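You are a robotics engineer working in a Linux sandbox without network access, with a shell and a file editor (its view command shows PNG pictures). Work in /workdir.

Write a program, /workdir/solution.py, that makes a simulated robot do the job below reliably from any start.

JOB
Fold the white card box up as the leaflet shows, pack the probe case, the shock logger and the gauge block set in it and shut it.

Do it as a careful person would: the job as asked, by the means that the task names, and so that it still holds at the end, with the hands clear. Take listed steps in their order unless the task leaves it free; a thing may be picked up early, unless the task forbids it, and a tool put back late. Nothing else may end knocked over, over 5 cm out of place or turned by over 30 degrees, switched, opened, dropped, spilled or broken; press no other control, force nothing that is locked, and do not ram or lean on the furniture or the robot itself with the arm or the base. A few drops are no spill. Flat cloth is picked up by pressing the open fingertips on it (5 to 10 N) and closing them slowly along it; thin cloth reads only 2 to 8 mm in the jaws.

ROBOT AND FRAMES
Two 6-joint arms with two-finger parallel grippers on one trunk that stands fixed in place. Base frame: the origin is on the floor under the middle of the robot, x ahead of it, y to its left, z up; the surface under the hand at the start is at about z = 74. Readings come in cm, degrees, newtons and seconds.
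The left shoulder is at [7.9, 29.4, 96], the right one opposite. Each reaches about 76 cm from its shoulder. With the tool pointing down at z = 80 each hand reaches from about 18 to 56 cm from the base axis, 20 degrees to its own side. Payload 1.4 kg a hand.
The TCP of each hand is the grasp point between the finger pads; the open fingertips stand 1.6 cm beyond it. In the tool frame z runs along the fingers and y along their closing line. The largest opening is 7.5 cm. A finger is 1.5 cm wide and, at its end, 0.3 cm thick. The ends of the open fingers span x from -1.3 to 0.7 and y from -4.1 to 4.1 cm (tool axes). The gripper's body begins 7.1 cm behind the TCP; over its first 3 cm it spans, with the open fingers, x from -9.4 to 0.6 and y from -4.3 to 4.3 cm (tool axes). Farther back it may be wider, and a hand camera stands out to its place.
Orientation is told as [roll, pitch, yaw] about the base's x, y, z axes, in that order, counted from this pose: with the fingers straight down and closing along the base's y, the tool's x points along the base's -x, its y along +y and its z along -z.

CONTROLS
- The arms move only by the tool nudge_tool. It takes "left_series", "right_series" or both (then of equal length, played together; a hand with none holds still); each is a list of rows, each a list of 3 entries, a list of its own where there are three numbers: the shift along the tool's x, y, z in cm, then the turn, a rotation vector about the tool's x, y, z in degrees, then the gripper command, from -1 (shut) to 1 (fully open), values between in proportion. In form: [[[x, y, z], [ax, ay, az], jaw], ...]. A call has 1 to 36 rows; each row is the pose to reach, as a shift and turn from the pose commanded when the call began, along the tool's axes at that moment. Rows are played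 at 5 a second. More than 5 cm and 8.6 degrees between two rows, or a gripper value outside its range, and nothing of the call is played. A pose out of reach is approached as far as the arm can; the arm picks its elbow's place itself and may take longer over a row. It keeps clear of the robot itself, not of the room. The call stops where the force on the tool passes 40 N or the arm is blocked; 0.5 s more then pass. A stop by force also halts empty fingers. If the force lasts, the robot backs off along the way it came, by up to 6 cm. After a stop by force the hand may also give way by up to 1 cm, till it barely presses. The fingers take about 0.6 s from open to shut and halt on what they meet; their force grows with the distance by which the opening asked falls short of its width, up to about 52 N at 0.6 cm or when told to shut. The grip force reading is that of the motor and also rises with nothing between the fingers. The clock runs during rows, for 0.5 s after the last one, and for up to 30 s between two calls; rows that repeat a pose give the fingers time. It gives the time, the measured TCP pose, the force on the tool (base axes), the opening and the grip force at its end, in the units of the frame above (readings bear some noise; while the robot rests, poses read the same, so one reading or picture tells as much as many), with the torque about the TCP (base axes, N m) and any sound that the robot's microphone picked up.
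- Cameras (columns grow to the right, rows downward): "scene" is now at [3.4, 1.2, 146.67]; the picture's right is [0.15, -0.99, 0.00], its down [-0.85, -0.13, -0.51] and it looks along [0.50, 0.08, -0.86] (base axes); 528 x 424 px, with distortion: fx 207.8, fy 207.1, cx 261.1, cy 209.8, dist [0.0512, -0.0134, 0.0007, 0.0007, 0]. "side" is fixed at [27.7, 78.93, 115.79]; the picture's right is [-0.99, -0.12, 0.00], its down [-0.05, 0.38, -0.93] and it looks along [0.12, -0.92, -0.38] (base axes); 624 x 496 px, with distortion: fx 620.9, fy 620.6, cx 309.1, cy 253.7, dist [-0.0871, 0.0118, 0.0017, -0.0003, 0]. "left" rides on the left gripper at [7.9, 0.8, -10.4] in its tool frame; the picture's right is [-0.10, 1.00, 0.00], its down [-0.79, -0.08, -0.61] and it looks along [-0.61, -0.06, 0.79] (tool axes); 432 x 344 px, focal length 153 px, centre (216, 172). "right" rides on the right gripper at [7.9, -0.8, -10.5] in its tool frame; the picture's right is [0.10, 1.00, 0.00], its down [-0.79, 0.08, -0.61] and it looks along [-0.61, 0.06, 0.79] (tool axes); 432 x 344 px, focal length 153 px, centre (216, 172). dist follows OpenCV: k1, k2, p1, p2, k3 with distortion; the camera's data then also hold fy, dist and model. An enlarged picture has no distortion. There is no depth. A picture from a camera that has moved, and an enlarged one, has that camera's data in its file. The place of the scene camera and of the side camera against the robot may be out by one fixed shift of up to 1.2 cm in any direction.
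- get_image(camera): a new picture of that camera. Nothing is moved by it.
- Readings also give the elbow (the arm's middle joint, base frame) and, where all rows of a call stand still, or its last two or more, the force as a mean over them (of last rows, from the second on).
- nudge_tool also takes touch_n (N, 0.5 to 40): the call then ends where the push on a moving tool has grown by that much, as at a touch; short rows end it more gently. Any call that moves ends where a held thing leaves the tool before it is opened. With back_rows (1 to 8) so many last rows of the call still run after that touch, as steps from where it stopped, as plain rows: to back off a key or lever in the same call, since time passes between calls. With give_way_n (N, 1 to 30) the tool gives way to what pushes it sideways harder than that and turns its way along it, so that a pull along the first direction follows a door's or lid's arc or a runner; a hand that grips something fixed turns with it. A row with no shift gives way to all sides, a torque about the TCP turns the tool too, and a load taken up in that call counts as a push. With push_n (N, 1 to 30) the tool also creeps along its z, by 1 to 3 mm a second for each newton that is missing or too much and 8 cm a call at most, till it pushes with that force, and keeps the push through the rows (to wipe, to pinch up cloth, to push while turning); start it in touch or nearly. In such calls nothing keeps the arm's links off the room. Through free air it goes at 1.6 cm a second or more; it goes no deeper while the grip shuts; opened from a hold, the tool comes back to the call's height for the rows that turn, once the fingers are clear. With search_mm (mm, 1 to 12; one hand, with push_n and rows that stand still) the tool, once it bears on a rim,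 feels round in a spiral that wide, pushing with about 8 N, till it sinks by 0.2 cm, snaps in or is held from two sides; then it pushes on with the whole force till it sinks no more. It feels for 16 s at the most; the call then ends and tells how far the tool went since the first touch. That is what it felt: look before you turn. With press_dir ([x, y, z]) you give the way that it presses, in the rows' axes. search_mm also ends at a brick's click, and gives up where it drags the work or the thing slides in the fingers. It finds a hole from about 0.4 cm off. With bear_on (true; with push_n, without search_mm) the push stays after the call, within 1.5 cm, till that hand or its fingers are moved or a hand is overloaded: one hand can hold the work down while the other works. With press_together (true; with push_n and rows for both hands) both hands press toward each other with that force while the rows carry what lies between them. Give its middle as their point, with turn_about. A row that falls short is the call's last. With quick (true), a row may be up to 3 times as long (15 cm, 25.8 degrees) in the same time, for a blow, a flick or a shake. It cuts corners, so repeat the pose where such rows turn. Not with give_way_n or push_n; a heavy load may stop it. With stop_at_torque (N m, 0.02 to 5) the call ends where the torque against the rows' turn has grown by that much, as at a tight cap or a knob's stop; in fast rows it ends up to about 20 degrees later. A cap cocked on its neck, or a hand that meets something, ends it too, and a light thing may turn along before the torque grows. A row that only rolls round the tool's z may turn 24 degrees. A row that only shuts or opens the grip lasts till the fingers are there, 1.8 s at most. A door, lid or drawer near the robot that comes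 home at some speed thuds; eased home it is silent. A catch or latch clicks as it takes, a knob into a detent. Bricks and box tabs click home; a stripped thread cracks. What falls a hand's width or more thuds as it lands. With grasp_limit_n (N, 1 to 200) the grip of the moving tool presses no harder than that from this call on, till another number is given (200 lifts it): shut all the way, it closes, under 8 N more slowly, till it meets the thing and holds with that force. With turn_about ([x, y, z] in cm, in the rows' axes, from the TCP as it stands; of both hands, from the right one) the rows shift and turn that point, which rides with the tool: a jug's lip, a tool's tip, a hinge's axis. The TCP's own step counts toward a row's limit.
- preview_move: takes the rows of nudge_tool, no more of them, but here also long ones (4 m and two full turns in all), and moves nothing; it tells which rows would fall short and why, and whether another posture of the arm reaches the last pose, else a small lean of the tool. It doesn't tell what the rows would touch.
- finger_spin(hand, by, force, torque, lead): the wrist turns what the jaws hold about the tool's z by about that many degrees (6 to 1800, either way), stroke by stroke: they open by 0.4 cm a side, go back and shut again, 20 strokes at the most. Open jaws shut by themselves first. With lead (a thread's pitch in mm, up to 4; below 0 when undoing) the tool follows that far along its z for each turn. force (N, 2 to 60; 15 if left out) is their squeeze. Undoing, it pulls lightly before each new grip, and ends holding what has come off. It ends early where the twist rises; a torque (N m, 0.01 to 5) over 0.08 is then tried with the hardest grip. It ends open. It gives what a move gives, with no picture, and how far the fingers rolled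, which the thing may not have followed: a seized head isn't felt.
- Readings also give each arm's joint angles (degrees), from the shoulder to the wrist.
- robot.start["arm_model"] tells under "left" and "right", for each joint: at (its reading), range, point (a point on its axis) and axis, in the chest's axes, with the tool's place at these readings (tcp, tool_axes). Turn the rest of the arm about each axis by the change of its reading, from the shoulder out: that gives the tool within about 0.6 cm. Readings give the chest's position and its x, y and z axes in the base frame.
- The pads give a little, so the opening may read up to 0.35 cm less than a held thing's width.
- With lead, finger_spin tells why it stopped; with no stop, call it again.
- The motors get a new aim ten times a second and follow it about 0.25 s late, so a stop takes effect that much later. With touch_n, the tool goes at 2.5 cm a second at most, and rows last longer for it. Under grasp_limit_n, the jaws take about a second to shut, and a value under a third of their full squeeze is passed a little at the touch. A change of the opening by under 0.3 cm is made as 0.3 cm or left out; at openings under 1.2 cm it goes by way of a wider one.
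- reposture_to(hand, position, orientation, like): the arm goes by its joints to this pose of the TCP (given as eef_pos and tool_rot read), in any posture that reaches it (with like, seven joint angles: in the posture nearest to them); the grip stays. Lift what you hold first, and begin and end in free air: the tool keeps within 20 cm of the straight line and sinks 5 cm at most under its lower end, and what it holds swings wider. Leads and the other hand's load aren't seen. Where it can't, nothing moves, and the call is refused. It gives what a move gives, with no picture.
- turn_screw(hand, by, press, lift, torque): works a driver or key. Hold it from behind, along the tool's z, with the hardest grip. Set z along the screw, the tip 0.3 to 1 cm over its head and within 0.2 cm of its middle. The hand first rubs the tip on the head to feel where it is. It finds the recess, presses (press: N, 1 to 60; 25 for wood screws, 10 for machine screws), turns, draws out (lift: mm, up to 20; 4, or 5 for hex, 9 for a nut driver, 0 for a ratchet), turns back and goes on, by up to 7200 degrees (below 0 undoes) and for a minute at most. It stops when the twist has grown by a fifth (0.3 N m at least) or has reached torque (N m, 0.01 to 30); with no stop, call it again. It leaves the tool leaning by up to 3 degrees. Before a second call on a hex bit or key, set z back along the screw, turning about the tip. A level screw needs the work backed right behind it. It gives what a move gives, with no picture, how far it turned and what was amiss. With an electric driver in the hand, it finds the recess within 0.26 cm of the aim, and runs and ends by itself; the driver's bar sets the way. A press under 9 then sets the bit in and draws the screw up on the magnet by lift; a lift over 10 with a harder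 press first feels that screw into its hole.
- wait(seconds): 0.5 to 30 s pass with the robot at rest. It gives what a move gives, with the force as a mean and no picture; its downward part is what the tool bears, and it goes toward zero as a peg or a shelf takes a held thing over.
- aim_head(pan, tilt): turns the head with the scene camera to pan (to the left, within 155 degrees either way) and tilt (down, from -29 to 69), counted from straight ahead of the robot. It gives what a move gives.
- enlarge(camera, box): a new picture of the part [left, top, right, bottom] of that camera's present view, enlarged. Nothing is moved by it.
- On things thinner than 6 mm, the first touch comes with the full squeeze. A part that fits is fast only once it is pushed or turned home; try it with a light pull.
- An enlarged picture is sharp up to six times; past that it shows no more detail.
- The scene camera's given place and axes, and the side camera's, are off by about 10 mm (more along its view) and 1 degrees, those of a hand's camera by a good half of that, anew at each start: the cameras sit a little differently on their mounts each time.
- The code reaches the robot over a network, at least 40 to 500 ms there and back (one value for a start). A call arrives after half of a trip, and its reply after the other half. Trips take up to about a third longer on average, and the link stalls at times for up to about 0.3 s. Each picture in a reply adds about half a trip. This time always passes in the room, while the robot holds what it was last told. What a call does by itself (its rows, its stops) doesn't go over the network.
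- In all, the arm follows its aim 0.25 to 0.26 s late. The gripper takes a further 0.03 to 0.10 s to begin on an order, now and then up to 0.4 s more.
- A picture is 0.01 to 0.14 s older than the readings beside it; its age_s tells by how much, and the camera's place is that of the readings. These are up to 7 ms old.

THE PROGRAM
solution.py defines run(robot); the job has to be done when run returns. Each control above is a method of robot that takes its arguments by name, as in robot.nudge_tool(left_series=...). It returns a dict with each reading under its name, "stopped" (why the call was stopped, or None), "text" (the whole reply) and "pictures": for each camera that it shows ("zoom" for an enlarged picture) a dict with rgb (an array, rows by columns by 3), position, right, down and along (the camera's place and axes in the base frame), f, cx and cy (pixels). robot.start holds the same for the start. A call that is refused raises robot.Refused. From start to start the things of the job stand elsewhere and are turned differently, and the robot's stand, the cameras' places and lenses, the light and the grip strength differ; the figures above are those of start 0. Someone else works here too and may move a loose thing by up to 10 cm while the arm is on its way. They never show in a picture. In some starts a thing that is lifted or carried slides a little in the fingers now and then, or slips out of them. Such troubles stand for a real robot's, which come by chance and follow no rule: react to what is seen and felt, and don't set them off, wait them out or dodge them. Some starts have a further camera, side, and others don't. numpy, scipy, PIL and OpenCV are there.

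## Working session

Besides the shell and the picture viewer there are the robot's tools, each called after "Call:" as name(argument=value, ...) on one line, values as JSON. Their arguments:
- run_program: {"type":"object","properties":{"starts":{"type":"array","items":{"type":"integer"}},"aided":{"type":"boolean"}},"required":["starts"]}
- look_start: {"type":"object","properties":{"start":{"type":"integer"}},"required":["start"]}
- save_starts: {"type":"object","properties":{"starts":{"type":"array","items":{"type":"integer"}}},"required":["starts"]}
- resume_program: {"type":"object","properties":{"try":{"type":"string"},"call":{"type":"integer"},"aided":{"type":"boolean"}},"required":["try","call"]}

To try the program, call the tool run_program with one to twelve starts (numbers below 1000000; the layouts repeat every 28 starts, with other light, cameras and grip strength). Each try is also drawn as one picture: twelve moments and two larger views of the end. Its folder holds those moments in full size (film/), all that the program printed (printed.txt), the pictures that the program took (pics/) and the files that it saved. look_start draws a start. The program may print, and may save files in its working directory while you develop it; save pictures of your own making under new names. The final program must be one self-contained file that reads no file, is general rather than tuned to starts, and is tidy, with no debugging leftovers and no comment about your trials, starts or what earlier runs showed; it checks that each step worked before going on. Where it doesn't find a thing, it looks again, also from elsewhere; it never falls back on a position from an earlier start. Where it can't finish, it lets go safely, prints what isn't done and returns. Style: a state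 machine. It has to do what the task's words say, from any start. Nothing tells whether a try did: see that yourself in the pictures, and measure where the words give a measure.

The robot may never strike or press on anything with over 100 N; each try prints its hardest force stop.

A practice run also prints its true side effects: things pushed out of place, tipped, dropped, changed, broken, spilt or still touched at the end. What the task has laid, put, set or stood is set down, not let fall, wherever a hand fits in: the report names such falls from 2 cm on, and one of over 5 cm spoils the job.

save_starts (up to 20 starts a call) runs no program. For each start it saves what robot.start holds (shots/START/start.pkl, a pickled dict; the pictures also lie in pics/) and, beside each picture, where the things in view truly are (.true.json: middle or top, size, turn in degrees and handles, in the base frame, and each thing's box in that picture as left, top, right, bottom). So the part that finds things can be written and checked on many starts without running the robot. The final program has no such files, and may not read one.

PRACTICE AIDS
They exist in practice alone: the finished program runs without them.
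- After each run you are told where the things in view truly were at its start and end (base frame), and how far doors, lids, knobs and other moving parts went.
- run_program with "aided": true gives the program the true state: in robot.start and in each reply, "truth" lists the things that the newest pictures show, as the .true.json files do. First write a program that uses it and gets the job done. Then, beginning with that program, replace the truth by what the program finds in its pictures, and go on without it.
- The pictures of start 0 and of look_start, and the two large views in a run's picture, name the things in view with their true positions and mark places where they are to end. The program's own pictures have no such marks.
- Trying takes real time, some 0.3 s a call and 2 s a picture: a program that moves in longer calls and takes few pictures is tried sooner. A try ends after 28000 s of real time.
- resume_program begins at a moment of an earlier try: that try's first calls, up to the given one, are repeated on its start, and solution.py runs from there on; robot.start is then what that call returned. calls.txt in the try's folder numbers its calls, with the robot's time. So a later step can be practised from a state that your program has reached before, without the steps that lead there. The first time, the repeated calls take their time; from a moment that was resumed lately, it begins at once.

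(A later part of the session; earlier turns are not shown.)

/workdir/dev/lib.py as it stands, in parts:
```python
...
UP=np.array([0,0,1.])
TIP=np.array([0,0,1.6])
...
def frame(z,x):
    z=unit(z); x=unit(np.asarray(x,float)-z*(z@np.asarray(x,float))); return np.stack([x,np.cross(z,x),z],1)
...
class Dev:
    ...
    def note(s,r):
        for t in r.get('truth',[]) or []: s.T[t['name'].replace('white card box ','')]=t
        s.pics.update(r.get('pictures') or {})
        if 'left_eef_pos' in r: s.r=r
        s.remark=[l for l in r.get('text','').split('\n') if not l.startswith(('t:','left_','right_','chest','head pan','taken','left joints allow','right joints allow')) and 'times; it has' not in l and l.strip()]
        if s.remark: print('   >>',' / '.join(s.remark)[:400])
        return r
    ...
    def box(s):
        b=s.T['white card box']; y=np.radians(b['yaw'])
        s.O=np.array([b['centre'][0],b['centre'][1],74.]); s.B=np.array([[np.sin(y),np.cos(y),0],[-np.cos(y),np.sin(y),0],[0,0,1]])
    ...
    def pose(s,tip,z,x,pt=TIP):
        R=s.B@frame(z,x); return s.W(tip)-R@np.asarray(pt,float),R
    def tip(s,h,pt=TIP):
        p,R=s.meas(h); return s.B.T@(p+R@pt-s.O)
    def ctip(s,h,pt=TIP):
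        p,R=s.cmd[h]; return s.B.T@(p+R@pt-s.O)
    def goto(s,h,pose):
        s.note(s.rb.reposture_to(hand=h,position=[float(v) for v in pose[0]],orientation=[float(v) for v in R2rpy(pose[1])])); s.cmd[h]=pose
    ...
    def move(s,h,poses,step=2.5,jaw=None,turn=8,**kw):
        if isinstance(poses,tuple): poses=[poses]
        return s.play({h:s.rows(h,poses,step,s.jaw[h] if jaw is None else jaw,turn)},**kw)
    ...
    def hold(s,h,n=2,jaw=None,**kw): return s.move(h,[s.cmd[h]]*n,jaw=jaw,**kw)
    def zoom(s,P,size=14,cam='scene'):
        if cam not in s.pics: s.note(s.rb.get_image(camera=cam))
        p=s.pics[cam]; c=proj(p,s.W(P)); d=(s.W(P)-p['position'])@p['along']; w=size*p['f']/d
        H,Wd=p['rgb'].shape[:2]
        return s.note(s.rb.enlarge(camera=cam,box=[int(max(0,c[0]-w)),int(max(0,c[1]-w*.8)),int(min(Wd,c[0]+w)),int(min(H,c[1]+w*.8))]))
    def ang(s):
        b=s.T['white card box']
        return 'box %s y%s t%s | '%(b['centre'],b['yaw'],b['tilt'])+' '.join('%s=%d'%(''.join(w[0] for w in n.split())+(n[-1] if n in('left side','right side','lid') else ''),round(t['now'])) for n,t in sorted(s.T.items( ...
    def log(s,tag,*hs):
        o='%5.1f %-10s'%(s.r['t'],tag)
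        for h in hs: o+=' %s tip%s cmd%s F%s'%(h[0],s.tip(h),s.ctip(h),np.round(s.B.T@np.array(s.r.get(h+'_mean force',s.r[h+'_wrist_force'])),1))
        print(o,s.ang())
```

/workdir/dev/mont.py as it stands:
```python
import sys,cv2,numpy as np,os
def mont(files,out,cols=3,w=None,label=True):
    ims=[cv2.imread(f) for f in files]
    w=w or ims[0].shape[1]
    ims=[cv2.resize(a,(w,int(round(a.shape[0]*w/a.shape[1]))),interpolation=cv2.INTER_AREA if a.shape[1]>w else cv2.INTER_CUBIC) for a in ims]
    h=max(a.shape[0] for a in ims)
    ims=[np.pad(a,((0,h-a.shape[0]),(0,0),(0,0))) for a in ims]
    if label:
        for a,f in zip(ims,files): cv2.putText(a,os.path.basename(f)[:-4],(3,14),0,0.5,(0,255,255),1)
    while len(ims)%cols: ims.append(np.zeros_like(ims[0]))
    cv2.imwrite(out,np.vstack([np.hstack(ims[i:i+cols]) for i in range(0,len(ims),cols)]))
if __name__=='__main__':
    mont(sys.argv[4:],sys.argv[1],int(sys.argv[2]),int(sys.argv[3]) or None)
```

Call:
run_program(starts=[0], aided=true)

```text
start 0: the program ran to its end; ended at 58 s after 39 calls; force stops 0; side effects: cal box is still touched; picture: runs/006_start0/film.png
truly, at the start (base frame, cm): white card box middle [39.1, -13.5, 74.1], turned 180.0 degrees; probe case middle [40.9, 23.1, 75.4], turned -91.0 degrees; white card box inside top [39.1, -13.7, 74.3], turned 180.0 degrees; shock logger middle [33.2, 22.9, 75.4], turned -84.0 degrees; gauge block set middle [48.6, 23.4, 75.3], turned -86.0 degrees; white card box right front ear middle [27.6, -2.6, 74.1], turned to -0.0 degrees (shut 90.0, open 0.0); white card box right side middle [27.5, -13.4, 74.1], turned to 0.0 degrees (shut 90.0, open 0.0); white card box front wall middle [39.2, -2.9, 74.1],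 turned to -0.0 degrees (shut 90.0, open 0.0); white card box wall top middle [39.2, -0.1, 74.1], turned to -0.0 degrees (shut 90.0, open 0.0); goods tray middle [40.9, 23.1, 74.5], turned -88.0 degrees; white card box inner wall middle [39.2, 2.7, 74.1], turned to 0.0 degrees (shut 90.0, open 0.0); white card box right back ear middle [27.4, -24.0, 74.1], turned to 0.0 degrees (shut 90.0, open 0.0); white card box back wall middle [39.0, -24.1, 74.1], turned to -0.0 degrees (shut 90.0, open 0.0); white card box left front ear middle [50.8, -2.8, 74.1], turned to -0.0 degrees (shut 90.0, open 0.0); white card box left side middle [50.7, -13.6, 74.1], turned to 0.0 degrees (shut 90.0, open 0.0); white card box right lid wing middle [28.3, -34.4, 74.1], turned to 0.0 degrees (shut 90.0, open 0.0)
truly, at the end (base frame, cm): white card box middle [39.4, -13.7, 74.1], turned -180.0 degrees; probe case middle [40.9, 23.1, 75.4], turned -91.0 degrees; white card box inside top [39.4, -13.9, 74.3], turned -180.0 degrees; shock logger middle [33.2, 22.9, 75.4], turned -84.0 degrees; gauge block set middle [48.6, 23.4, 75.3], turned -86.0 degrees; white card box front wall middle [39.4, -3.1, 74.1], turned to 0.0 degrees (shut 90.0, open 0.0); white card box wall top middle [39.4, -0.3, 74.2], turned to -0.0 degrees (shut 90.0, open 0.0); white card box right side middle [27.8, -13.7, 74.2], turned to 1.3 degrees (shut 90.0, open 0.0); white card box inner wall middle [39.3, 2.4, 74.2], turned to -0.0 degrees (shut 90.0, open 0.0); white card box right back ear middle [27.8, -24.3, 74.2], turned to 0.0 degrees (shut 90.0, open 0.0); white card box left front ear middle [51.0, -3.0, 74.1], turned to 0.0 degrees (shut 90.0, open 0.0); white card box left side middle [51.0,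 -13.7, 74.1], turned to 0.0 degrees (shut 90.0, open 0.0); white card box right front ear middle [27.8, -3.0, 74.2], turned to 0.0 degrees (shut 90.0, open 0.0); white card box back wall middle [39.4, -24.3, 74.1], turned to 0.0 degrees (shut 90.0, open 0.0); white card box left back ear middle [51.0, -24.3, 74.2], turned to 0.0 degrees (shut 90.0, open 0.0); white card box right lid wing middle [28.8, -34.8, 74.2], turned to 0.0 degrees (shut 90.0, open 0.0)
truly, parts that move: white card box right front ear turns from 90 (shut) to 0 (open) degrees: -0 at the start, -0 to -0 on the way, 0 at the end; white card box right side turns from 90 (shut) to 0 (open) degrees: 0 at the start, 0 to 1.4 on the way, 1.3 at the end; white card box front wall turns from 90 (shut) to 0 (open) degrees: -0 at the start, -0 to -0 on the way, 0 at the end; white card box wall top turns from 90 (shut) to 0 (open) degrees: -0 at the start, -0 to -0 on the way, -0 at the end; white card box inner wall turns from 90 (shut) to 0 (open) degrees: 0 at the start, 0 to 0 on the way, -0 at the end; white card box right back ear turns from 90 (shut) to 0 (open) degrees: 0 at the start, 0 to 0 on the way, 0 at the end; white card box back wall turns from 90 (shut) to 0 (open) degrees: -0 at the start, -0 to -0 on the way, 0 at the end; white card box left front ear turns from 90 (shut) to 0 (open) degrees: -0 at the start, -0 to -0 on the way, 0 at the end
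     r tip[-4.07 15.63  1.98] cmd[-4.  15.5  2. ] F[-2.3  1.1 -0.3] l tip[ 4.76 -2.03  0.55] cmd[ 4.87 -2.09  0.64] F[2.6 1.6 6.7] box [39.1, -13.5, 74.1] y180.0 t0 | 
   >> stopped in row 9 (right hand): the force on the tool changed by as much as was asked; the commanded pose now lies on the row's line, as far along as the tool got
 16.2 touch      r tip[-4.06 15.57  0.16] cmd[-4.06 15.57  0.16] F[1.1 1.  1.5] box [39.1, -13.5, 74.1] y180.0 t0 | 
 17.5 hold       r tip[-4.03 15.61  0.16] cmd[-4.06 15.57  0.16] F[-0.2 -0.1 -0.3] box [39.1, -13.5, 74.1] y179.0 t0 | 
 19.1 y14.3      r tip[-3.95 14.51  0.11] cmd[-4.   14.3   0.16] F[-1.4  1.7 -0.4] box [39.1, -13.5, 74.1] y179.0 t0 | 
 21.1 y13.5      r tip[-4.01 13.92  0.13] cmd[-4.   13.5   0.16] F[-0.4  1.2 -0.1] box [39.2, -13.6, 74.1] y180.0 t0 | 
 22.9 y13.0      r tip[-4.17 13.82  0.14] cmd[-4.   13.    0.16] F[-0.6  1.7  0.5] box [39.3, -13.6, 74.1] y180.0 t0 | 
 24.6 y12.5      r tip[-4.24 13.69  0.1 ] cmd[-4.   12.5   0.16] F[-0.8  3.8  2.7] box [39.3, -13.7, 74.1] y-180.0 t0 | 
 26.4 y12.5      r tip[-4.24 13.66  0.3 ] cmd[-4.   12.5   0.76] F[-0.1  2.4 -1.7] box [39.3, -13.7, 74.1] y-180.0 t0 | rse=1
 28.2 y12.5      r tip[-3.92 12.81  1.12] cmd[-4.   12.5   1.36] F[ 1.   0.3 -0.4] box [39.4, -13.7, 74.1] y-180.0 t0 | rse=1
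 30.1 y12.2      r tip[-3.91 12.48  1.79] cmd[-4.   12.2   2.16] F[-0.   0.9 -1.4] box [39.4, -13.7, 74.1] y-180.0 t0 | rse=1
 32.3 y11.5      r tip[-3.87 11.77  2.87] cmd[-4.   11.5   3.16] F[ 1.   0.6 -1.1] box [39.4, -13.7, 74.1] y-180.0 t0 | rse=1
 34.3 y10.5      r tip[-3.85 10.75  3.57] cmd[-4.   10.5   3.86] F[-0.4  0.8 -0.2] box [39.4, -13.7, 74.1] y-180.0 t0 | rse=1
 36.4 y9.5       r tip[-3.78  9.71  4.02] cmd[-4.    9.5   4.16] F[0.2 1.3 0.5] box [39.4, -13.7, 74.1] y-180.0 t0 | rse=1
 38.5 y8.0       r tip[-3.73  8.17  3.79] cmd[-4.    8.    3.86] F[-1.   1.8  0.8] box [39.4, -13.7, 74.1] y-180.0 t0 | rse=1
 40.6 y9.5       r tip[-4.02  9.6   3.93] cmd[-4.    9.5   4.16] F[ 0.6  0.6 -0.1] box [39.4, -13.7, 74.1] y-180.0 t0 | rse=1
 43.3 y12.0      r tip[-3.95 12.12  4.45] cmd[-4.   12.    4.66] F[-0.2 -2.2 -0.9] box [39.4, -13.7, 74.1] y-180.0 t0 | rse=1
 46.1 y14.0      r tip[-3.83 14.01  5.98] cmd[-4.   14.    6.16] F[ 1.4 -0.8 -1. ] box [39.4, -13.7, 74.1] y-180.0 t0 | rse=1
 57.5 wait       r tip[-3.84 14.02  5.98] cmd[-4.   14.    6.16] F[ 0.3 -0.7 -0.3] l tip[ 4.52 -2.2   0.56] cmd[ 4.87 -2.09  0.64] F[2.1 1.6 6.4] box [39.4, -13.7, 74.1] y-180.0 t0 | rse=1
```

```bash
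cd /workdir; head -16 $(ls -d runs/* | tail -1)/printed.txt
```

```text
   >> stopped in row 4 (left hand): the force on the tool changed by as much as was asked; the commanded pose now lies on the row's line, as far along as the tool got
  7.9 touch      l tip[ 4.81 -2.09  4.59] cmd[ 4.81 -2.09  4.59] F[-4.3 -4.3 -0.1] box [39.1, -13.5, 74.1] y180.0 t0 | 
 10.3 hold       l tip[ 4.87 -2.09  0.64] cmd[ 4.87 -2.09  0.64] F[0.4 0.3 2. ] box [39.1, -13.5, 74.1] y180.0 t0 | 
 13.6 above      r tip[-4.07 15.63  1.98] cmd[-4.  15.5  2. ] F[-2.3  1.1 -0.3] l tip[ 4.76 -2.03  0.55] cmd[ 4.87 -2.09  0.64] F[2.6 1.6 6.7] box [39.1, -13.5, 74.1] y180.0 t0 | 
   >> stopped in row 9 (right hand): the force on the tool changed by as much as was asked; the commanded pose now lies on the row's line, as far along as the tool got
 16.2 touch      r tip[-4.06 15.57  0.16] cmd[-4.06 15.57  0.16] F[1.1 1.  1.5] box [39.1, -13.5, 74.1] y180.0 t0 | 
 17.5 hold       r tip[-4.03 15.61  0.16] cmd[-4.06 15.57  0.16] F[-0.2 -0.1 -0.3] box [39.1, -13.5, 74.1] y179.0 t0 | 
 19.1 y14.3      r tip[-3.95 14.51  0.11] cmd[-4.   14.3   0.16] F[-1.4  1.7 -0.4] box [39.1, -13.5, 74.1] y179.0 t0 | 
 21.1 y13.5      r tip[-4.01 13.92  0.13] cmd[-4.   13.5   0.16] F[-0.4  1.2 -0.1] box [39.2, -13.6, 74.1] y180.0 t0 | 
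 22.9 y13.0      r tip[-4.17 13.82  0.14] cmd[-4.   13.    0.16] F[-0.6  1.7  0.5] box [39.3, -13.6, 74.1] y180.0 t0 | 
 24.6 y12.5      r tip[-4.24 13.69  0.1 ] cmd[-4.   12.5   0.16] F[-0.8  3.8  2.7] box [39.3, -13.7, 74.1] y-180.0 t0 | 
 26.4 y12.5      r tip[-4.24 13.66  0.3 ] cmd[-4.   12.5   0.76] F[-0.1  2.4 -1.7] box [39.3, -13.7, 74.1] y-180.0 t0 | rse=1
 28.2 y12.5      r tip[-3.92 12.81  1.12] cmd[-4.   12.5   1.36] F[ 1.   0.3 -0.4] box [39.4, -13.7, 74.1] y-180.0 t0 | rse=1
 30.1 y12.2      r tip[-3.91 12.48  1.79] cmd[-4.   12.2   2.16] F[-0.   0.9 -1.4] box [39.4, -13.7, 74.1] y-180.0 t0 | rse=1
 32.3 y11.5      r tip[-3.87 11.77  2.87] cmd[-4.   11.5   3.16] F[ 1.   0.6 -1.1] box [39.4, -13.7, 74.1] y-180.0 t0 | rse=1
 34.3 y10.5      r tip[-3.85 10.75  3.57] cmd[-4.   10.5   3.86] F[-0.4  0.8 -0.2] box [39.4, -13.7, 74.1] y-180.0 t0 | rse=1
```

```bash
cd /workdir; cat > /tmp/e.py <<'E'
def run(robot):
    d=Dev(robot); d.box()
    a=np.radians(25)
    Zr=[0,-np.sin(a),-np.cos(a)]; Xr=[-1,0,0]
    pt=np.array([0,0,1.6]); pt[1]=3.75*np.sign(frame(Zr,Xr)[1,1])
    P=lambda y,z:d.pose([-4,y,z],Zr,Xr,pt)
    d.goto('right',P(16,5))
    Z=[-0.5,0.15,-0.85]; X=[1,0,0]
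    d.goto('left',d.pose([5,-3,5],Z,X)); d.hold('left',jaw=-1)
    r=d.move('left',d.pose([5,-3,1.5],Z,X),step=1)
    d.hold('left',n=8,push_n=16,bear_on=True,press_dir=(d.cmd['left'][1].T@-UP).tolist());d.log('hold','left')
    d.move('right',P(15.5,1.5))
    r=d.move('right',P(15.5,-2),step=0.3,touch_n=4); print(d.tip('right',pt))
    d.hold('right')
    z0=d.ctip('right',pt)[2]
    for y,z in [(13.5,0),(12.8,0),(12.8,0.6),(12.6,1.2),(12.0,2),(11.2,2.8),(10.2,3.3),(9.2,3.5),(8,3.5),(9.5,3.5),(12,3.5),(15,3)]:
        d.move('right',P(y,z0+z),step=0.4); d.zoom([-4,12,2],9,'side'); print(y,z,d.tip('right',pt),d.r['right_wrist_force'],d.ang())
    d.note(robot.wait(seconds=10)); d.zoom([-2,12,2],9,'side'); d.log('wait','left')
E
cat dev/lib.py /tmp/e.py > solution.py
```

```text
(no output)
```

Call:
run_program(starts=[0], aided=true)

```text
start 0: the program ran to its end; ended at 50 s after 34 calls; force stops 0; side effects: cal box is still touched; picture: runs/007_start0/film.png
truly, at the start (base frame, cm): white card box middle [39.1, -13.5, 74.1], turned 180.0 degrees; probe case middle [40.9, 23.1, 75.4], turned -91.0 degrees; white card box inside top [39.1, -13.7, 74.3], turned 180.0 degrees; shock logger middle [33.2, 22.9, 75.4], turned -84.0 degrees; gauge block set middle [48.6, 23.4, 75.3], turned -86.0 degrees; white card box right front ear middle [27.6, -2.6, 74.1], turned to -0.0 degrees (shut 90.0, open 0.0); white card box right side middle [27.5, -13.4, 74.1], turned to 0.0 degrees (shut 90.0, open 0.0); white card box front wall middle [39.2, -2.9, 74.1], turned to -0.0 degrees (shut 90.0, open 0.0); white card box wall top middle [39.2, -0.1, 74.1], turned to -0.0 degrees (shut 90.0, open 0.0); goods tray middle [40.9, 23.1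, 74.5], turned -88.0 degrees; white card box inner wall middle [39.2, 2.7, 74.1], turned to 0.0 degrees (shut 90.0, open 0.0); white card box right back ear middle [27.4, -24.0, 74.1], turned to 0.0 degrees (shut 90.0, open 0.0); white card box back wall middle [39.0, -24.1, 74.1], turned to -0.0 degrees (shut 90.0, open 0.0); white card box left front ear middle [50.8, -2.8, 74.1], turned to -0.0 degrees (shut 90.0, open 0.0); white card box left side middle [50.7, -13.6, 74.1], turned to 0.0 degrees (shut 90.0, open 0.0); white card box right lid wing middle [28.3, -34.4, 74.1], turned to 0.0 degrees (shut 90.0, open 0.0)
truly, at the end (base frame, cm): white card box middle [39.3, -13.8, 74.1], turned 180.0 degrees; probe case middle [40.9, 23.1, 75.4], turned -91.0 degrees; white card box inside top [39.3, -14.0, 74.3], turned 180.0 degrees; shock logger middle [33.2, 22.9, 75.4], turned -84.0 degrees; gauge block set middle [48.6, 23.4, 75.3], turned -86.0 degrees; white card box front wall middle [39.4, -3.2, 74.1], turned to 0.0 degrees (shut 90.0, open 0.0); white card box right side middle [27.7, -13.7, 74.2], turned to 0.0 degrees (shut 90.0, open 0.0); white card box wall top middle [39.4, -0.4, 74.2], turned to -0.0 degrees (shut 90.0, open 0.0); white card box right back ear middle [27.6, -24.3, 74.2], turned to 0.0 degrees (shut 90.0, open 0.0); white card box left front ear middle [51.0, -3.1, 74.2], turned to 0.0 degrees (shut 90.0, open 0.0); white card box left side middle [50.9, -13.9, 74.1], turned to 0.0 degrees (shut 90.0, open 0.0); white card box inner wall middle [39.4, 2.4, 74.2], turned to -0.0 degrees (shut 90.0, open 0.0); white card box right front ear middle [27.8, -3.0, 74.2], turned to 0.0 degrees (shut 90.0, open 0.0); white card box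 back wall middle [39.2, -24.4, 74.1], turned to 0.0 degrees (shut 90.0, open 0.0); white card box right lid wing middle [28.6, -34.8, 74.2], turned to -0.0 degrees (shut 90.0, open 0.0); white card box left back ear middle [50.8, -24.4, 74.2], turned to 0.0 degrees (shut 90.0, open 0.0)
truly, parts that move: white card box right front ear turns from 90 (shut) to 0 (open) degrees: -0 at the start, -0 to -0 on the way, 0 at the end; white card box right side turns from 90 (shut) to 0 (open) degrees: 0 at the start, 0 to 0 on the way, 0 at the end; white card box front wall turns from 90 (shut) to 0 (open) degrees: -0 at the start, -0 to -0 on the way, 0 at the end; white card box wall top turns from 90 (shut) to 0 (open) degrees: -0 at the start, -0 to -0 on the way, -0 at the end; white card box inner wall turns from 90 (shut) to 0 (open) degrees: 0 at the start, 0 to 0 on the way, -0 at the end; white card box right back ear turns from 90 (shut) to 0 (open) degrees: 0 at the start, 0 to 0 on the way, 0 at the end; white card box back wall turns from 90 (shut) to 0 (open) degrees: -0 at the start, -0 to -0 on the way, 0 at the end; white card box left front ear turns from 90 (shut) to 0 (open) degrees: -0 at the start, -0 to -0 on the way, 0 at the end
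  9.0 hold       l tip[ 4.64 -2.81  0.54] cmd[ 4.64 -2.81  0.54] F[2.3 1.9 6.6] box [39.1, -13.5, 74.1] y179.0 t0 | 
   >> stopped in row 7 (right hand): the force on the tool changed by as much as was asked; the commanded pose now lies on the row's line, as far along as the tool got
[-4.08 15.55  0.29]
13.5 0 [-3.95 13.62  0.35] [-1.4, -1.0, 0.1] box [39.2, -13.6, 74.1] y179.0 t0 | 
12.8 0 [-4.12 13.52  0.19] [-2.3, -0.8, 2.0] box [39.2, -13.7, 74.1] y180.0 t0 | 
12.8 0.6 [-4.04 13.21  0.62] [-0.3, 0.1, -1.1] box [39.3, -13.7, 74.1] y180.0 t0 | 
12.6 1.2 [-3.95 12.76  1.27] [0.0, 0.0, -0.3] box [39.3, -13.7, 74.1] y180.0 t0 | 
12.0 2 [-4.03 12.07  2.11] [-0.5, 0.2, -2.8] box [39.3, -13.7, 74.1] y180.0 t0 | 
11.2 2.8 [-4.03 11.28  2.94] [-1.6, 0.1, -2.5] box [39.3, -13.7, 74.1] y180.0 t0 | 
10.2 3.3 [-4.   10.33  3.46] [-1.0, -0.5, -0.5] box [39.3, -13.7, 74.1] y180.0 t0 | 
9.2 3.5 [-3.95  9.22  3.79] [-3.4, -0.8, 0.8] box [39.3, -13.7, 74.1] y180.0 t0 | 
8 3.5 [-3.98  8.07  3.73] [-0.4, -0.7, 0.2] box [39.3, -13.7, 74.1] y180.0 t0 | 
9.5 3.5 [-3.94  9.49  3.64] [1.9, 0.9, -1.2] box [39.3, -13.8, 74.1] y180.0 t0 | 
12 3.5 [-3.9  11.93  3.73] [1.8, 0.9, -2.3] box [39.3, -13.8, 74.1] y180.0 t0 | 
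15 3 [-3.88 14.9   3.18] [2.0, 2.0, -0.5] box [39.3, -13.8, 74.1] y180.0 t0 | 
 49.4 wait       l tip[ 4.38 -3.01  0.42] cmd[ 4.64 -2.81  0.54] F[ 4.5  2.2 13.8] box [39.3, -13.8, 74.1] y180.0 t0 |
```

```bash
cd /workdir; cat > dev/last.sh <<'E'
#!/bin/bash
# usage: last.sh cols width pattern [every]
R=$(ls -d /workdir/runs/* | tail -1); cd $R/pics
F=$(ls *${3:-zoom}*.png | grep -v '^000' | awk -v e=${4:-1} 'NR%e==0 || e==1' | tail -${5:-24})
python3 /workdir/dev/mont.py /tmp/a.png $1 $2 $F
E
chmod +x dev/last.sh; dev/last.sh 5 330
```

```text
(no output)
```

View /tmp/a.png

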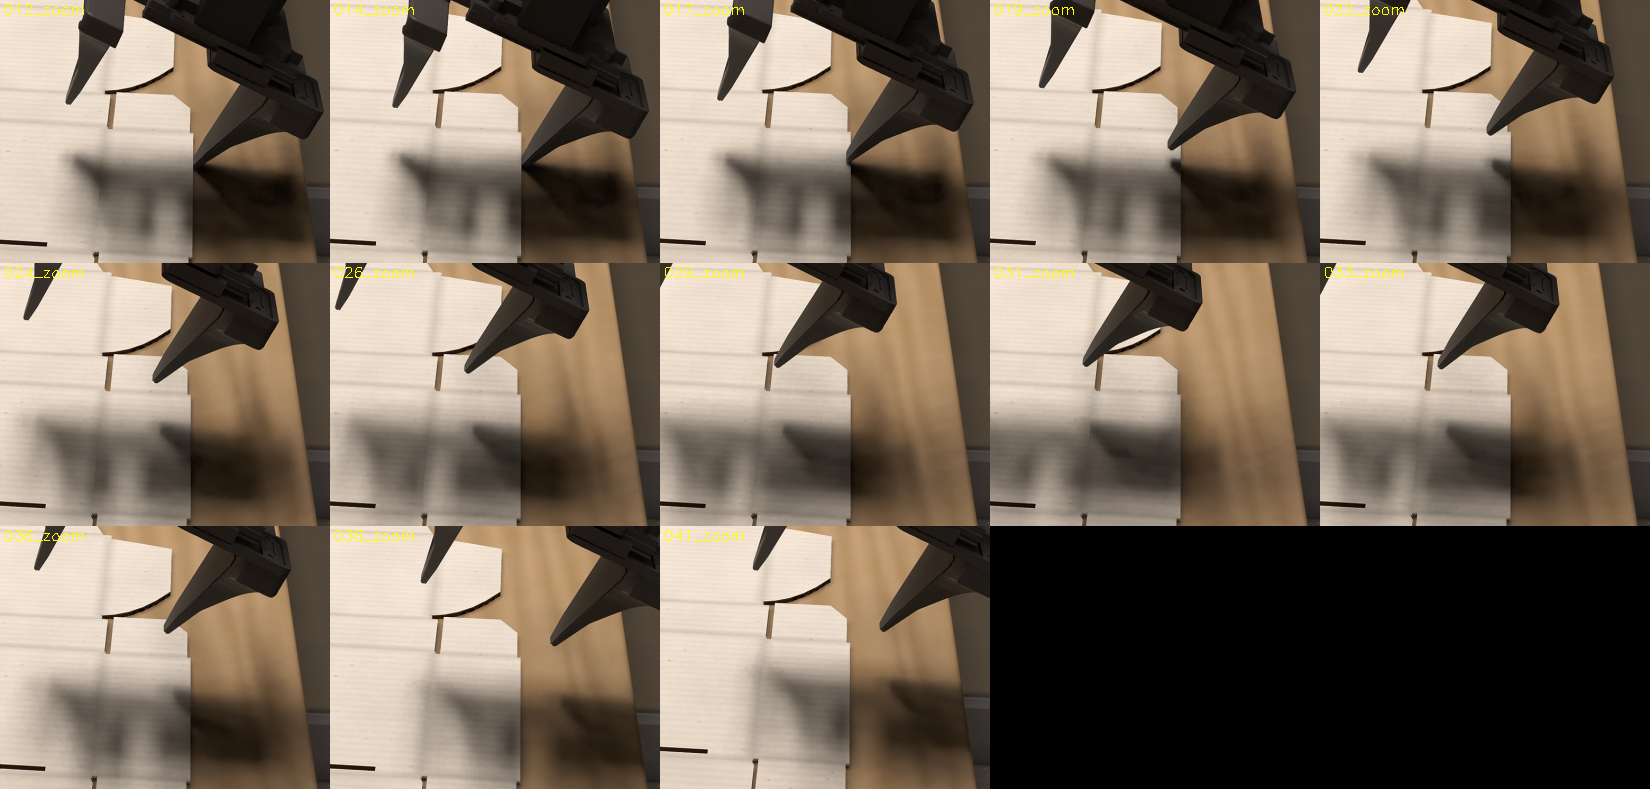

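```bash
cd /workdir; cat > /tmp/e.py <<'E'
def run(robot):
    d=Dev(robot); d.box()
    d.goto('right',d.pose([-4,16,5],[0,0,-1],[-1,0,0]))
    Z=[-0.5,0.15,-0.85]; X=[1,0,0]
    d.goto('left',d.pose([5,-3,5],Z,X)); d.hold('left',jaw=-1)
    r=d.move('left',d.pose([5,-3,1.5],Z,X),step=1)
    d.hold('left',n=8,push_n=22,bear_on=True,press_dir=(d.cmd['left'][1].T@-UP).tolist());d.log('hold','left')
    for tilt,depth in [(0,1.0),(0,2.0),(8,1.0),(8,2.0),(15,2.0),(-5,2.0)]:
        d.box()
        a=np.radians(tilt)
        Zr=[0,-np.sin(a),-np.cos(a)]; Xr=[-1,0,0]
        pt=np.array([0,0,1.6]); pt[1]=1.5*np.sign(frame(Zr,Xr)[1,1])
        if tilt<1: pt[1]=0.0
        P=lambda y,z:d.pose([-4,y,z],Zr,Xr,pt)
        if tilt<1:
            Xr=[0,-1,0]; Xr=[-0.0,1,0]
        if tilt<1:
            Xr=[-1,0,0]; pt[1]=0.6*np.sign(frame(Zr,Xr)[1,1])
        d.move('right',P(16.5,3),jaw=abs(pt[1])/1.875-1)
        d.move('right',P(16.5 if tilt<1 else 15.5,1.2))
        r=d.move('right',P(16.5 if tilt<1 else 15.5,-2),step=0.3,touch_n=4)
        z0=d.tip('right',pt)[2]
        if tilt<1: continue
        d.move('right',P(14-depth,z0-0.2),step=0.4); t1=d.tip('right',pt); f=d.r['right_wrist_force']
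        d.move('right',P(14-depth,z0+1.6),step=0.2); d.zoom([-4,12,2],9,'side'); print(tilt,depth,'z0 %.2f'%z0,t1,f,d.tip('right',pt),d.r['right_wrist_force'],d.ang())
        if d.T['right side']['now']>8:
            for y,z in [(11.2,2.8),(10.2,3.3),(9.2,3.5),(8,3.5),(9.5,3.5),(12,3.5),(15,3)]:
                d.move('right',P(y,z0+z),step=0.4,jaw=1); d.zoom([-4,12,2],9,'side'); print(y,z,d.tip('right',pt),d.r['right_wrist_force'],d.ang())
            break
        d.move('right',P(13,-0.5)); d.move('right',P(13,3))
E
python3 - <<'E'
s=open('/tmp/e.py').read()
s=s.replace("[(0,1.0),(0,2.0),(8,1.0),(8,2.0),(15,2.0),(-5,2.0)]","[(5,1.0),(5,2.0),(10,1.0),(10,2.0),(16,2.0),(10,3.0),(5,3.0)]").replace("pt[1]=1.5*","pt[1]=3.75*")
open('/tmp/e.py','w').write(s)
s=open('/workdir/dev/lib.py').read()
s=s.replace("and 'times; it has' not in l","and 'times; it has' not in l and 'as much as was asked' not in l")
open('/workdir/dev/lib.py','w').write(s)
E
cat dev/lib.py /tmp/e.py > solution.py
```

```text
(no output)
```

Call:
run_program(starts=[0], aided=true)

```text
start 0: the program ran to its end; ended at 97 s after 61 calls; force stops 0; side effects: cal box is still touched; picture: runs/008_start0/film.png
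truly, at the start (base frame, cm): white card box middle [39.1, -13.5, 74.1], turned 180.0 degrees; probe case middle [40.9, 23.1, 75.4], turned -91.0 degrees; white card box inside top [39.1, -13.7, 74.3], turned 180.0 degrees; shock logger middle [33.2, 22.9, 75.4], turned -84.0 degrees; gauge block set middle [48.6, 23.4, 75.3], turned -86.0 degrees; white card box right front ear middle [27.6, -2.6, 74.1], turned to -0.0 degrees (shut 90.0, open 0.0); white card box right side middle [27.5, -13.4, 74.1], turned to 0.0 degrees (shut 90.0, open 0.0); white card box front wall middle [39.2, -2.9, 74.1], turned to -0.0 degrees (shut 90.0, open 0.0); white card box wall top middle [39.2, -0.1, 74.1], turned to -0.0 degrees (shut 90.0, open 0.0); goods tray middle [40.9, 23.1, 74.5], turned -88.0 degrees; white card box inner wall middle [39.2, 2.7, 74.1], turned to 0.0 degrees (shut 90.0, open 0.0); white card box right back ear middle [27.4, -24.0, 74.1], turned to 0.0 degrees (shut 90.0, open 0.0); white card box back wall middle [39.0, -24.1, 74.1], turned to -0.0 degrees (shut 90.0, open 0.0); white card box left front ear middle [50.8, -2.8, 74.1], turned to -0.0 degrees (shut 90.0, open 0.0); white card box left side middle [50.7, -13.6, 74.1], turned to 0.0 degrees (shut 90.0, open 0.0); white card box right lid wing middle [28.3, -34.4, 74.1], turned to 0.0 degrees (shut 90.0, open 0.0)
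truly, at the end (base frame, cm): white card box middle [40.6, -15.0, 74.1], turned -177.0 degrees; probe case middle [40.9, 23.1, 75.4], turned -91.0 degrees; white card box inside top [40.7, -15.1, 74.3], turned -177.0 degrees; shock logger middle [33.2, 22.9, 75.4], turned -84.0 degrees; gauge block set middle [48.6, 23.4, 75.3], turned -86.0 degrees; white card box front wall middle [40.0, -4.3, 74.1], turned to 0.0 degrees (shut 90.0, open 0.0); white card box right side middle [29.0, -15.7, 74.1], turned to -0.0 degrees (shut 90.0, open 0.0); white card box wall top middle [39.8, -1.6, 74.2], turned to -0.0 degrees (shut 90.0, open 0.0); white card box right back ear middle [29.7, -26.2, 74.2], turned to 1.3 degrees (shut 90.0, open 0.0); white card box left front ear middle [51.6, -3.5, 74.2], turned to 0.0 degrees (shut 90.0, open 0.0); white card box left side middle [52.2, -14.3, 74.2], turned to 0.0 degrees (shut 90.0, open 0.0); white card box inner wall middle [39.7, 1.2, 74.2], turned to -0.0 degrees (shut 90.0, open 0.0); white card box back wall middle [41.3, -25.6, 74.2], turned to 0.0 degrees (shut 90.0, open 0.0); white card box right front ear middle [28.4, -4.9, 74.2], turned to 0.9 degrees (shut 90.0, open 0.0); white card box right lid wing middle [31.3, -36.6, 74.2], turned to 0.0 degrees (shut 90.0, open 0.0); white card box left back ear middle [52.9, -24.8, 74.2], turned to 0.0 degrees (shut 90.0, open 0.0)
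truly, parts that move: white card box right front ear turns from 90 (shut) to 0 (open) degrees: -0 at the start, -0 to 0.9 on the way, 0.9 at the end; white card box right side turns from 90 (shut) to 0 (open) degrees: 0 at the start, -0.1 to 1.5 on the way, -0 at the end; white card box front wall turns from 90 (shut) to 0 (open) degrees: -0 at the start, -0 to -0 on the way, 0 at the end; white card box wall top turns from 90 (shut) to 0 (open) degrees: -0 at the start, -0 to -0 on the way, -0 at the end; white card box inner wall turns from 90 (shut) to 0 (open) degrees: 0 at the start, 0 to 0 on the way, -0 at the end; white card box right back ear turns from 90 (shut) to 0 (open) degrees: 0 at the start, 0 to 1.5 on the way, 1.3 at the end; white card box back wall turns from 90 (shut) to 0 (open) degrees: -0 at the start, -0 to -0 on the way, 0 at the end; white card box left front ear turns from 90 (shut) to 0 (open) degrees: -0 at the start, -0 to -0 on the way, 0 at the end
  8.8 hold       l tip[ 4.59 -2.95  0.44] cmd[ 4.59 -2.95  0.44] F[3.2 3.  7. ] box [39.2, -13.6, 74.1] y179.0 t0 | 
5 1.0 z0 0.14 [-4.19 14.14  0.11] [-2.8, -0.7, 1.8] [-4.04 13.2   1.59] [0.3, 1.0, -0.9] box [39.2, -13.7, 74.1] y179.0 t0 | 
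5 2.0 z0 0.16 [-4.47 13.54  0.13] [-4.0, -0.4, 1.7] [-4.05 12.1   1.49] [-0.4, 1.0, -1.5] box [39.5, -14.0, 74.1] y180.0 t0 | 
10 1.0 z0 0.16 [-4.25 14.98  0.11] [-3.7, 0.9, 5.0] [-3.99 13.23  1.51] [-0.4, 0.0, -0.8] box [39.5, -14.1, 74.1] y180.0 t0 | rbe=1
10 2.0 z0 0.15 [-4.18 14.37  0.11] [-5.0, -0.4, 5.6] [-3.99 12.23  1.58] [0.1, 0.9, -0.6] box [39.7, -14.2, 74.1] y-180.0 t0 | rbe=1
16 2.0 z0 0.19 [-4.12 14.63  0.12] [-6.9, 2.5, 9.6] [-3.94 12.21  1.64] [0.5, 0.8, -1.2] box [39.8, -14.3, 74.1] y-179.0 t0 | rbe=1 rfe=1
10 3.0 z0 0.16 [-4.25 13.66  0.09] [-5.0, 2.4, 5.1] [-4.06 11.39  1.47] [0.2, 0.0, -0.1] box [40.2, -14.7, 74.1] y-178.0 t0 | rbe=1 rfe=1
5 3.0 z0 0.14 [-4.55 13.43  0.29] [-5.1, -1.0, 5.5] [-3.8  11.26  1.51] [-0.6, 0.0, -0.1] box [40.6, -15.0, 74.1] y-177.0 t0 | rbe=1 rfe=1 rse=1
```

```bash
cd /workdir; cat > /tmp/e.py <<'E'
def run(robot):
    d=Dev(robot); d.box()
    def P(y,z,phi,pt):
        a=np.radians(phi); return d.pose([-2,y,z],[0,np.sin(a),-np.cos(a)],[-1,0,0],pt)
    sg=np.sign(frame([0,0,-1],[-1,0,0])[1,1])
    def st(tag):
        w=d.r['right_gripper_width']/2
        d.zoom([-2,11,2],9,'side')
        print(tag,'in',d.tip('right',[0,-sg*w,1.6]),'out',d.tip('right',[0,sg*w,1.6]),'w',2*w,'g',d.r['right_finger_force'],'F',d.B.T@d.r.get('right_mean force',d.r['right_wrist_force']),d.ang())
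    d.goto('right',P(11,4,0,TIP))
    d.move('right',P(11,1,0,TIP)); 
    for z in (0,-1,-2):
        d.move('right',P(11,z,0,TIP),step=0.5); d.hold('right'); st('z%d'%z)
    d.hold('right',jaw=-1,grasp_limit_n=6); st('close')
    w=d.r['right_gripper_width']/2; pt=np.array([0,-sg*w,1.6]); y=d.ctip('right',pt)[1]
    for phi in (5,10,15,20,30,40):
        d.move('right',P(y,-2,phi,pt),turn=2); st('phi%d'%phi)
    d.hold('right',jaw=1); st('open')
    d.move('right',P(y,6,40,pt)); st('up')
    d.note(robot.wait(seconds=10)); st('wait')
E
cat dev/lib.py /tmp/e.py > solution.py
```

```text
(no output)
```

Call:
run_program(starts=[0], aided=true)

```text
start 0: the program ran to its end; ended at 47 s after 31 calls; force stops 0; side effects: none; picture: runs/009_start0/film.png
truly, at the start (base frame, cm): white card box middle [39.1, -13.5, 74.1], turned 180.0 degrees; probe case middle [40.9, 23.1, 75.4], turned -91.0 degrees; white card box inside top [39.1, -13.7, 74.3], turned 180.0 degrees; shock logger middle [33.2, 22.9, 75.4], turned -84.0 degrees; gauge block set middle [48.6, 23.4, 75.3], turned -86.0 degrees; white card box right front ear middle [27.6, -2.6, 74.1], turned to -0.0 degrees (shut 90.0, open 0.0); white card box right side middle [27.5, -13.4, 74.1], turned to 0.0 degrees (shut 90.0, open 0.0); white card box front wall middle [39.2, -2.9, 74.1], turned to -0.0 degrees (shut 90.0, open 0.0); white card box wall top middle [39.2, -0.1, 74.1], turned to -0.0 degrees (shut 90.0, open 0.0); goods tray middle [40.9, 23.1, 74.5], turned -88.0 degrees; white card box inner wall middle [39.2, 2.7, 74.1], turned to 0.0 degrees (shut 90.0, open 0.0); white card box right back ear middle [27.4, -24.0, 74.1], turned to 0.0 degrees (shut 90.0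, open 0.0); white card box back wall middle [39.0, -24.1, 74.1], turned to -0.0 degrees (shut 90.0, open 0.0); white card box left front ear middle [50.8, -2.8, 74.1], turned to -0.0 degrees (shut 90.0, open 0.0); white card box left side middle [50.7, -13.6, 74.1], turned to 0.0 degrees (shut 90.0, open 0.0); white card box right lid wing middle [28.3, -34.4, 74.1], turned to 0.0 degrees (shut 90.0, open 0.0)
truly, at the end (base frame, cm): white card box middle [36.7, -13.4, 74.1], turned -179.0 degrees; probe case middle [40.9, 23.1, 75.4], turned -91.0 degrees; white card box inside top [36.7, -13.6, 74.3], turned -179.0 degrees; shock logger middle [33.2, 22.9, 75.4], turned -84.0 degrees; gauge block set middle [48.6, 23.4, 75.3], turned -86.0 degrees; white card box right side middle [25.1, -13.6, 74.2], turned to 0.1 degrees (shut 90.0, open 0.0); white card box right back ear middle [25.3, -24.2, 74.2], turned to 0.1 degrees (shut 90.0, open 0.0); white card box back wall middle [36.9, -24.1, 74.2], turned to 0.0 degrees (shut 90.0, open 0.0); white card box right front ear middle [25.0, -2.8, 74.2], turned to 0.0 degrees (shut 90.0, open 0.0); white card box front wall middle [36.6, -2.8, 74.2], turned to 0.1 degrees (shut 90.0, open 0.0); white card box wall top middle [36.5, 0.0, 74.2], turned to 0.0 degrees (shut 90.0, open 0.0); white card box left side middle [48.3, -13.3, 74.2], turned to 0.0 degrees (shut 90.0, open 0.0); white card box inner wall middle [36.5, 2.7, 74.2], turned to 0.0 degrees (shut 90.0, open 0.0); white card box right lid wing middle [26.4, -34.6, 74.2], turned to 0.0 degrees (shut 90.0, open 0.0); white card box lid middle [37.0, -34.2, 74.2], turned to -0.0 degrees (shut 90.0, open 0.0); white card box left back ear middle [48.5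, -23.8, 74.2], turned to 0.2 degrees (shut 90.0, open 0.0)
truly, parts that move: white card box right front ear turns from 90 (shut) to 0 (open) degrees: -0 at the start, -0 to -0 on the way, 0 at the end; white card box right side turns from 90 (shut) to 0 (open) degrees: 0 at the start, 0 to 6.7 on the way, 0.1 at the end; white card box front wall turns from 90 (shut) to 0 (open) degrees: -0 at the start, -0 to 0.1 on the way, 0.1 at the end; white card box wall top turns from 90 (shut) to 0 (open) degrees: -0 at the start, -0 to -0 on the way, 0 at the end; white card box inner wall turns from 90 (shut) to 0 (open) degrees: 0 at the start, 0 to 0 on the way, 0 at the end; white card box right back ear turns from 90 (shut) to 0 (open) degrees: 0 at the start, 0 to 0.1 on the way, 0.1 at the end; white card box back wall turns from 90 (shut) to 0 (open) degrees: -0 at the start, -0 to 0.1 on the way, 0 at the end; white card box left front ear turns from 90 (shut) to 0 (open) degrees: -0 at the start, -0 to -0 on the way, -0 at the end
z0 in [-1.93  7.21  0.42] out [-1.92 14.71  0.4 ] w 7.5 g 0.0 F [0.34 0.61 2.94] box [39.1, -13.5, 74.1] y180.0 t0 | 
z-1 in [-1.96  7.21  0.38] out [-1.94 14.68  0.34] w 7.47 g 0.2 F [-0.2   3.44 12.31] box [39.1, -13.5, 74.1] y180.0 t0 | 
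z-2 in [-1.93  7.2   0.3 ] out [-1.91 14.65  0.18] w 7.45 g 0.0 F [ 0.06  7.77 22.99] box [39.1, -13.5, 74.1] y180.0 t0 | 
close in [-1.93  7.26  0.31] out [-1.93 13.81  0.13] w 6.55 g 7.0 F [ 1.03  4.78 20.94] box [39.1, -13.5, 74.1] y180.0 t0 | 
phi5 in [-1.94  7.25  0.33] out [-1.93 13.77  0.7 ] w 6.53 g 4.8 F [ 1.2  5.4 17.6] box [39.1, -13.5, 74.1] y180.0 t0 | rse=7
phi10 in [-1.89  7.41  0.36] out [-1.88 12.44  1.01] w 5.08 g 0.1 F [ 1.3  0.3 16.1] box [39.0, -13.4, 74.1] y180.0 t0 | 
phi15 in [-1.72  8.03  0.43] out [-1.73  9.92  0.79] w 1.93 g 0.3 F [-0.1 -2.6 10.9] box [38.5, -13.3, 74.1] y180.0 t0 | 
phi20 in [-1.78  8.63  0.48] out [-1.78  8.63  0.48] w 0.0 g 26.7 F [-0.8  0.6 10.2] box [38.0, -13.2, 74.1] y-180.0 t0 | 
phi30 in [-1.75  9.26  0.67] out [-1.75  9.26  0.67] w 0.0 g 26.7 F [ 0.  -1.4  5.6] box [37.5, -13.3, 74.1] y-180.0 t0 | 
phi40 in [-1.95 10.08  0.82] out [-1.95 10.08  0.82] w 0.0 g 26.8 F [0.3 0.2 2.8] box [36.6, -13.4, 74.1] y-179.0 t0 | 
open in [-2.03  9.9   0.71] out [-1.68 15.02  6.08] w 7.42 g 0.0 F [ 2.08 -0.32  7.45] box [36.6, -13.4, 74.1] y-179.0 t0 | 
up in [-1.93  7.57  5.4 ] out [-1.89 13.29 10.26] w 7.5 g 0.1 F [-1.5  4.3  0.3] box [36.7, -13.4, 74.1] y-179.0 t0 | 
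wait in [-1.89  7.53  5.44] out [-1.87 13.26 10.28] w 7.5 g 0.1 F [ 0.02  0.41 -0.37] box [36.7, -13.4, 74.1] y-179.0 t0 |
```

```bash
cd /workdir; dev/last.sh 5 330
```

```text
(no output)
```

View /tmp/a.png

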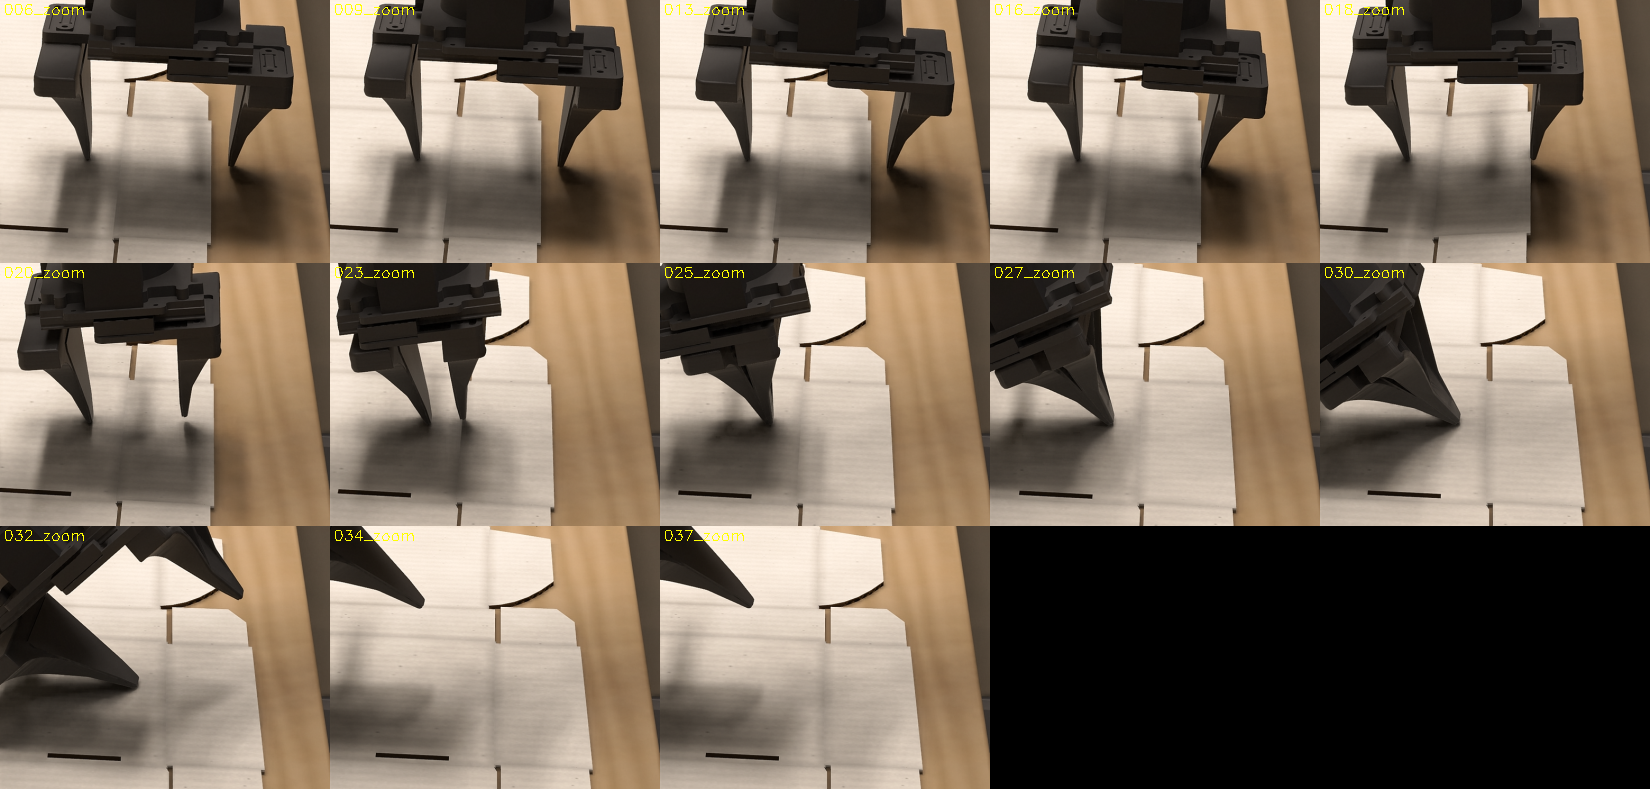

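```bash
cd /workdir; cat > /tmp/e.py <<'E'
def run(robot):
    d=Dev(robot); d.box()
    def P(y,z,phi,pt):
        a=np.radians(phi); return d.pose([-2,y,z],[0,np.sin(a),-np.cos(a)],[-1,0,0],pt)
    sg=np.sign(frame([0,0,-1],[-1,0,0])[1,1])
    def st(tag):
        w=d.r['right_gripper_width']/2
        d.zoom([-2,11,2],9,'side')
        print(tag,'in',d.tip('right',[0,-sg*w,1.6])[1:],'out',d.tip('right',[0,sg*w,1.6])[1:],'w',2*w,'g',d.r['right_finger_force'],'F',np.round(d.B.T@d.r.get('right_mean force',d.r['right_wrist_force']),0),d.ang())
    d.goto('right',P(11,4,0,TIP))
    for g in (12,18,26):
        d.box()
        d.move('right',P(11,1.5,0,TIP),jaw=1); 
        d.move('right',P(11,-2,0,TIP),step=0.7)
        d.hold('right',jaw=-1,grasp_limit_n=g); st('close%d'%g)
        w=d.r['right_gripper_width']/2; pt=np.array([0,-sg*w,1.6]); y=d.ctip('right',pt)[1]
        for phi in (4,8,12,16,20,25):
            d.move('right',P(y-0.1*phi,-2.5,phi,pt),turn=2); st('phi%d'%phi)
            if d.T['right side']['now']<2: break
        else: break
        d.move('right',P(y,3,0,pt))
    d.hold('right',jaw=1); st('open')
    d.move('right',P(y,7,10,pt)); st('up')
    d.note(robot.wait(seconds=10)); st('wait')
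E
cat dev/lib.py /tmp/e.py > solution.py
```

```text
(no output)
```

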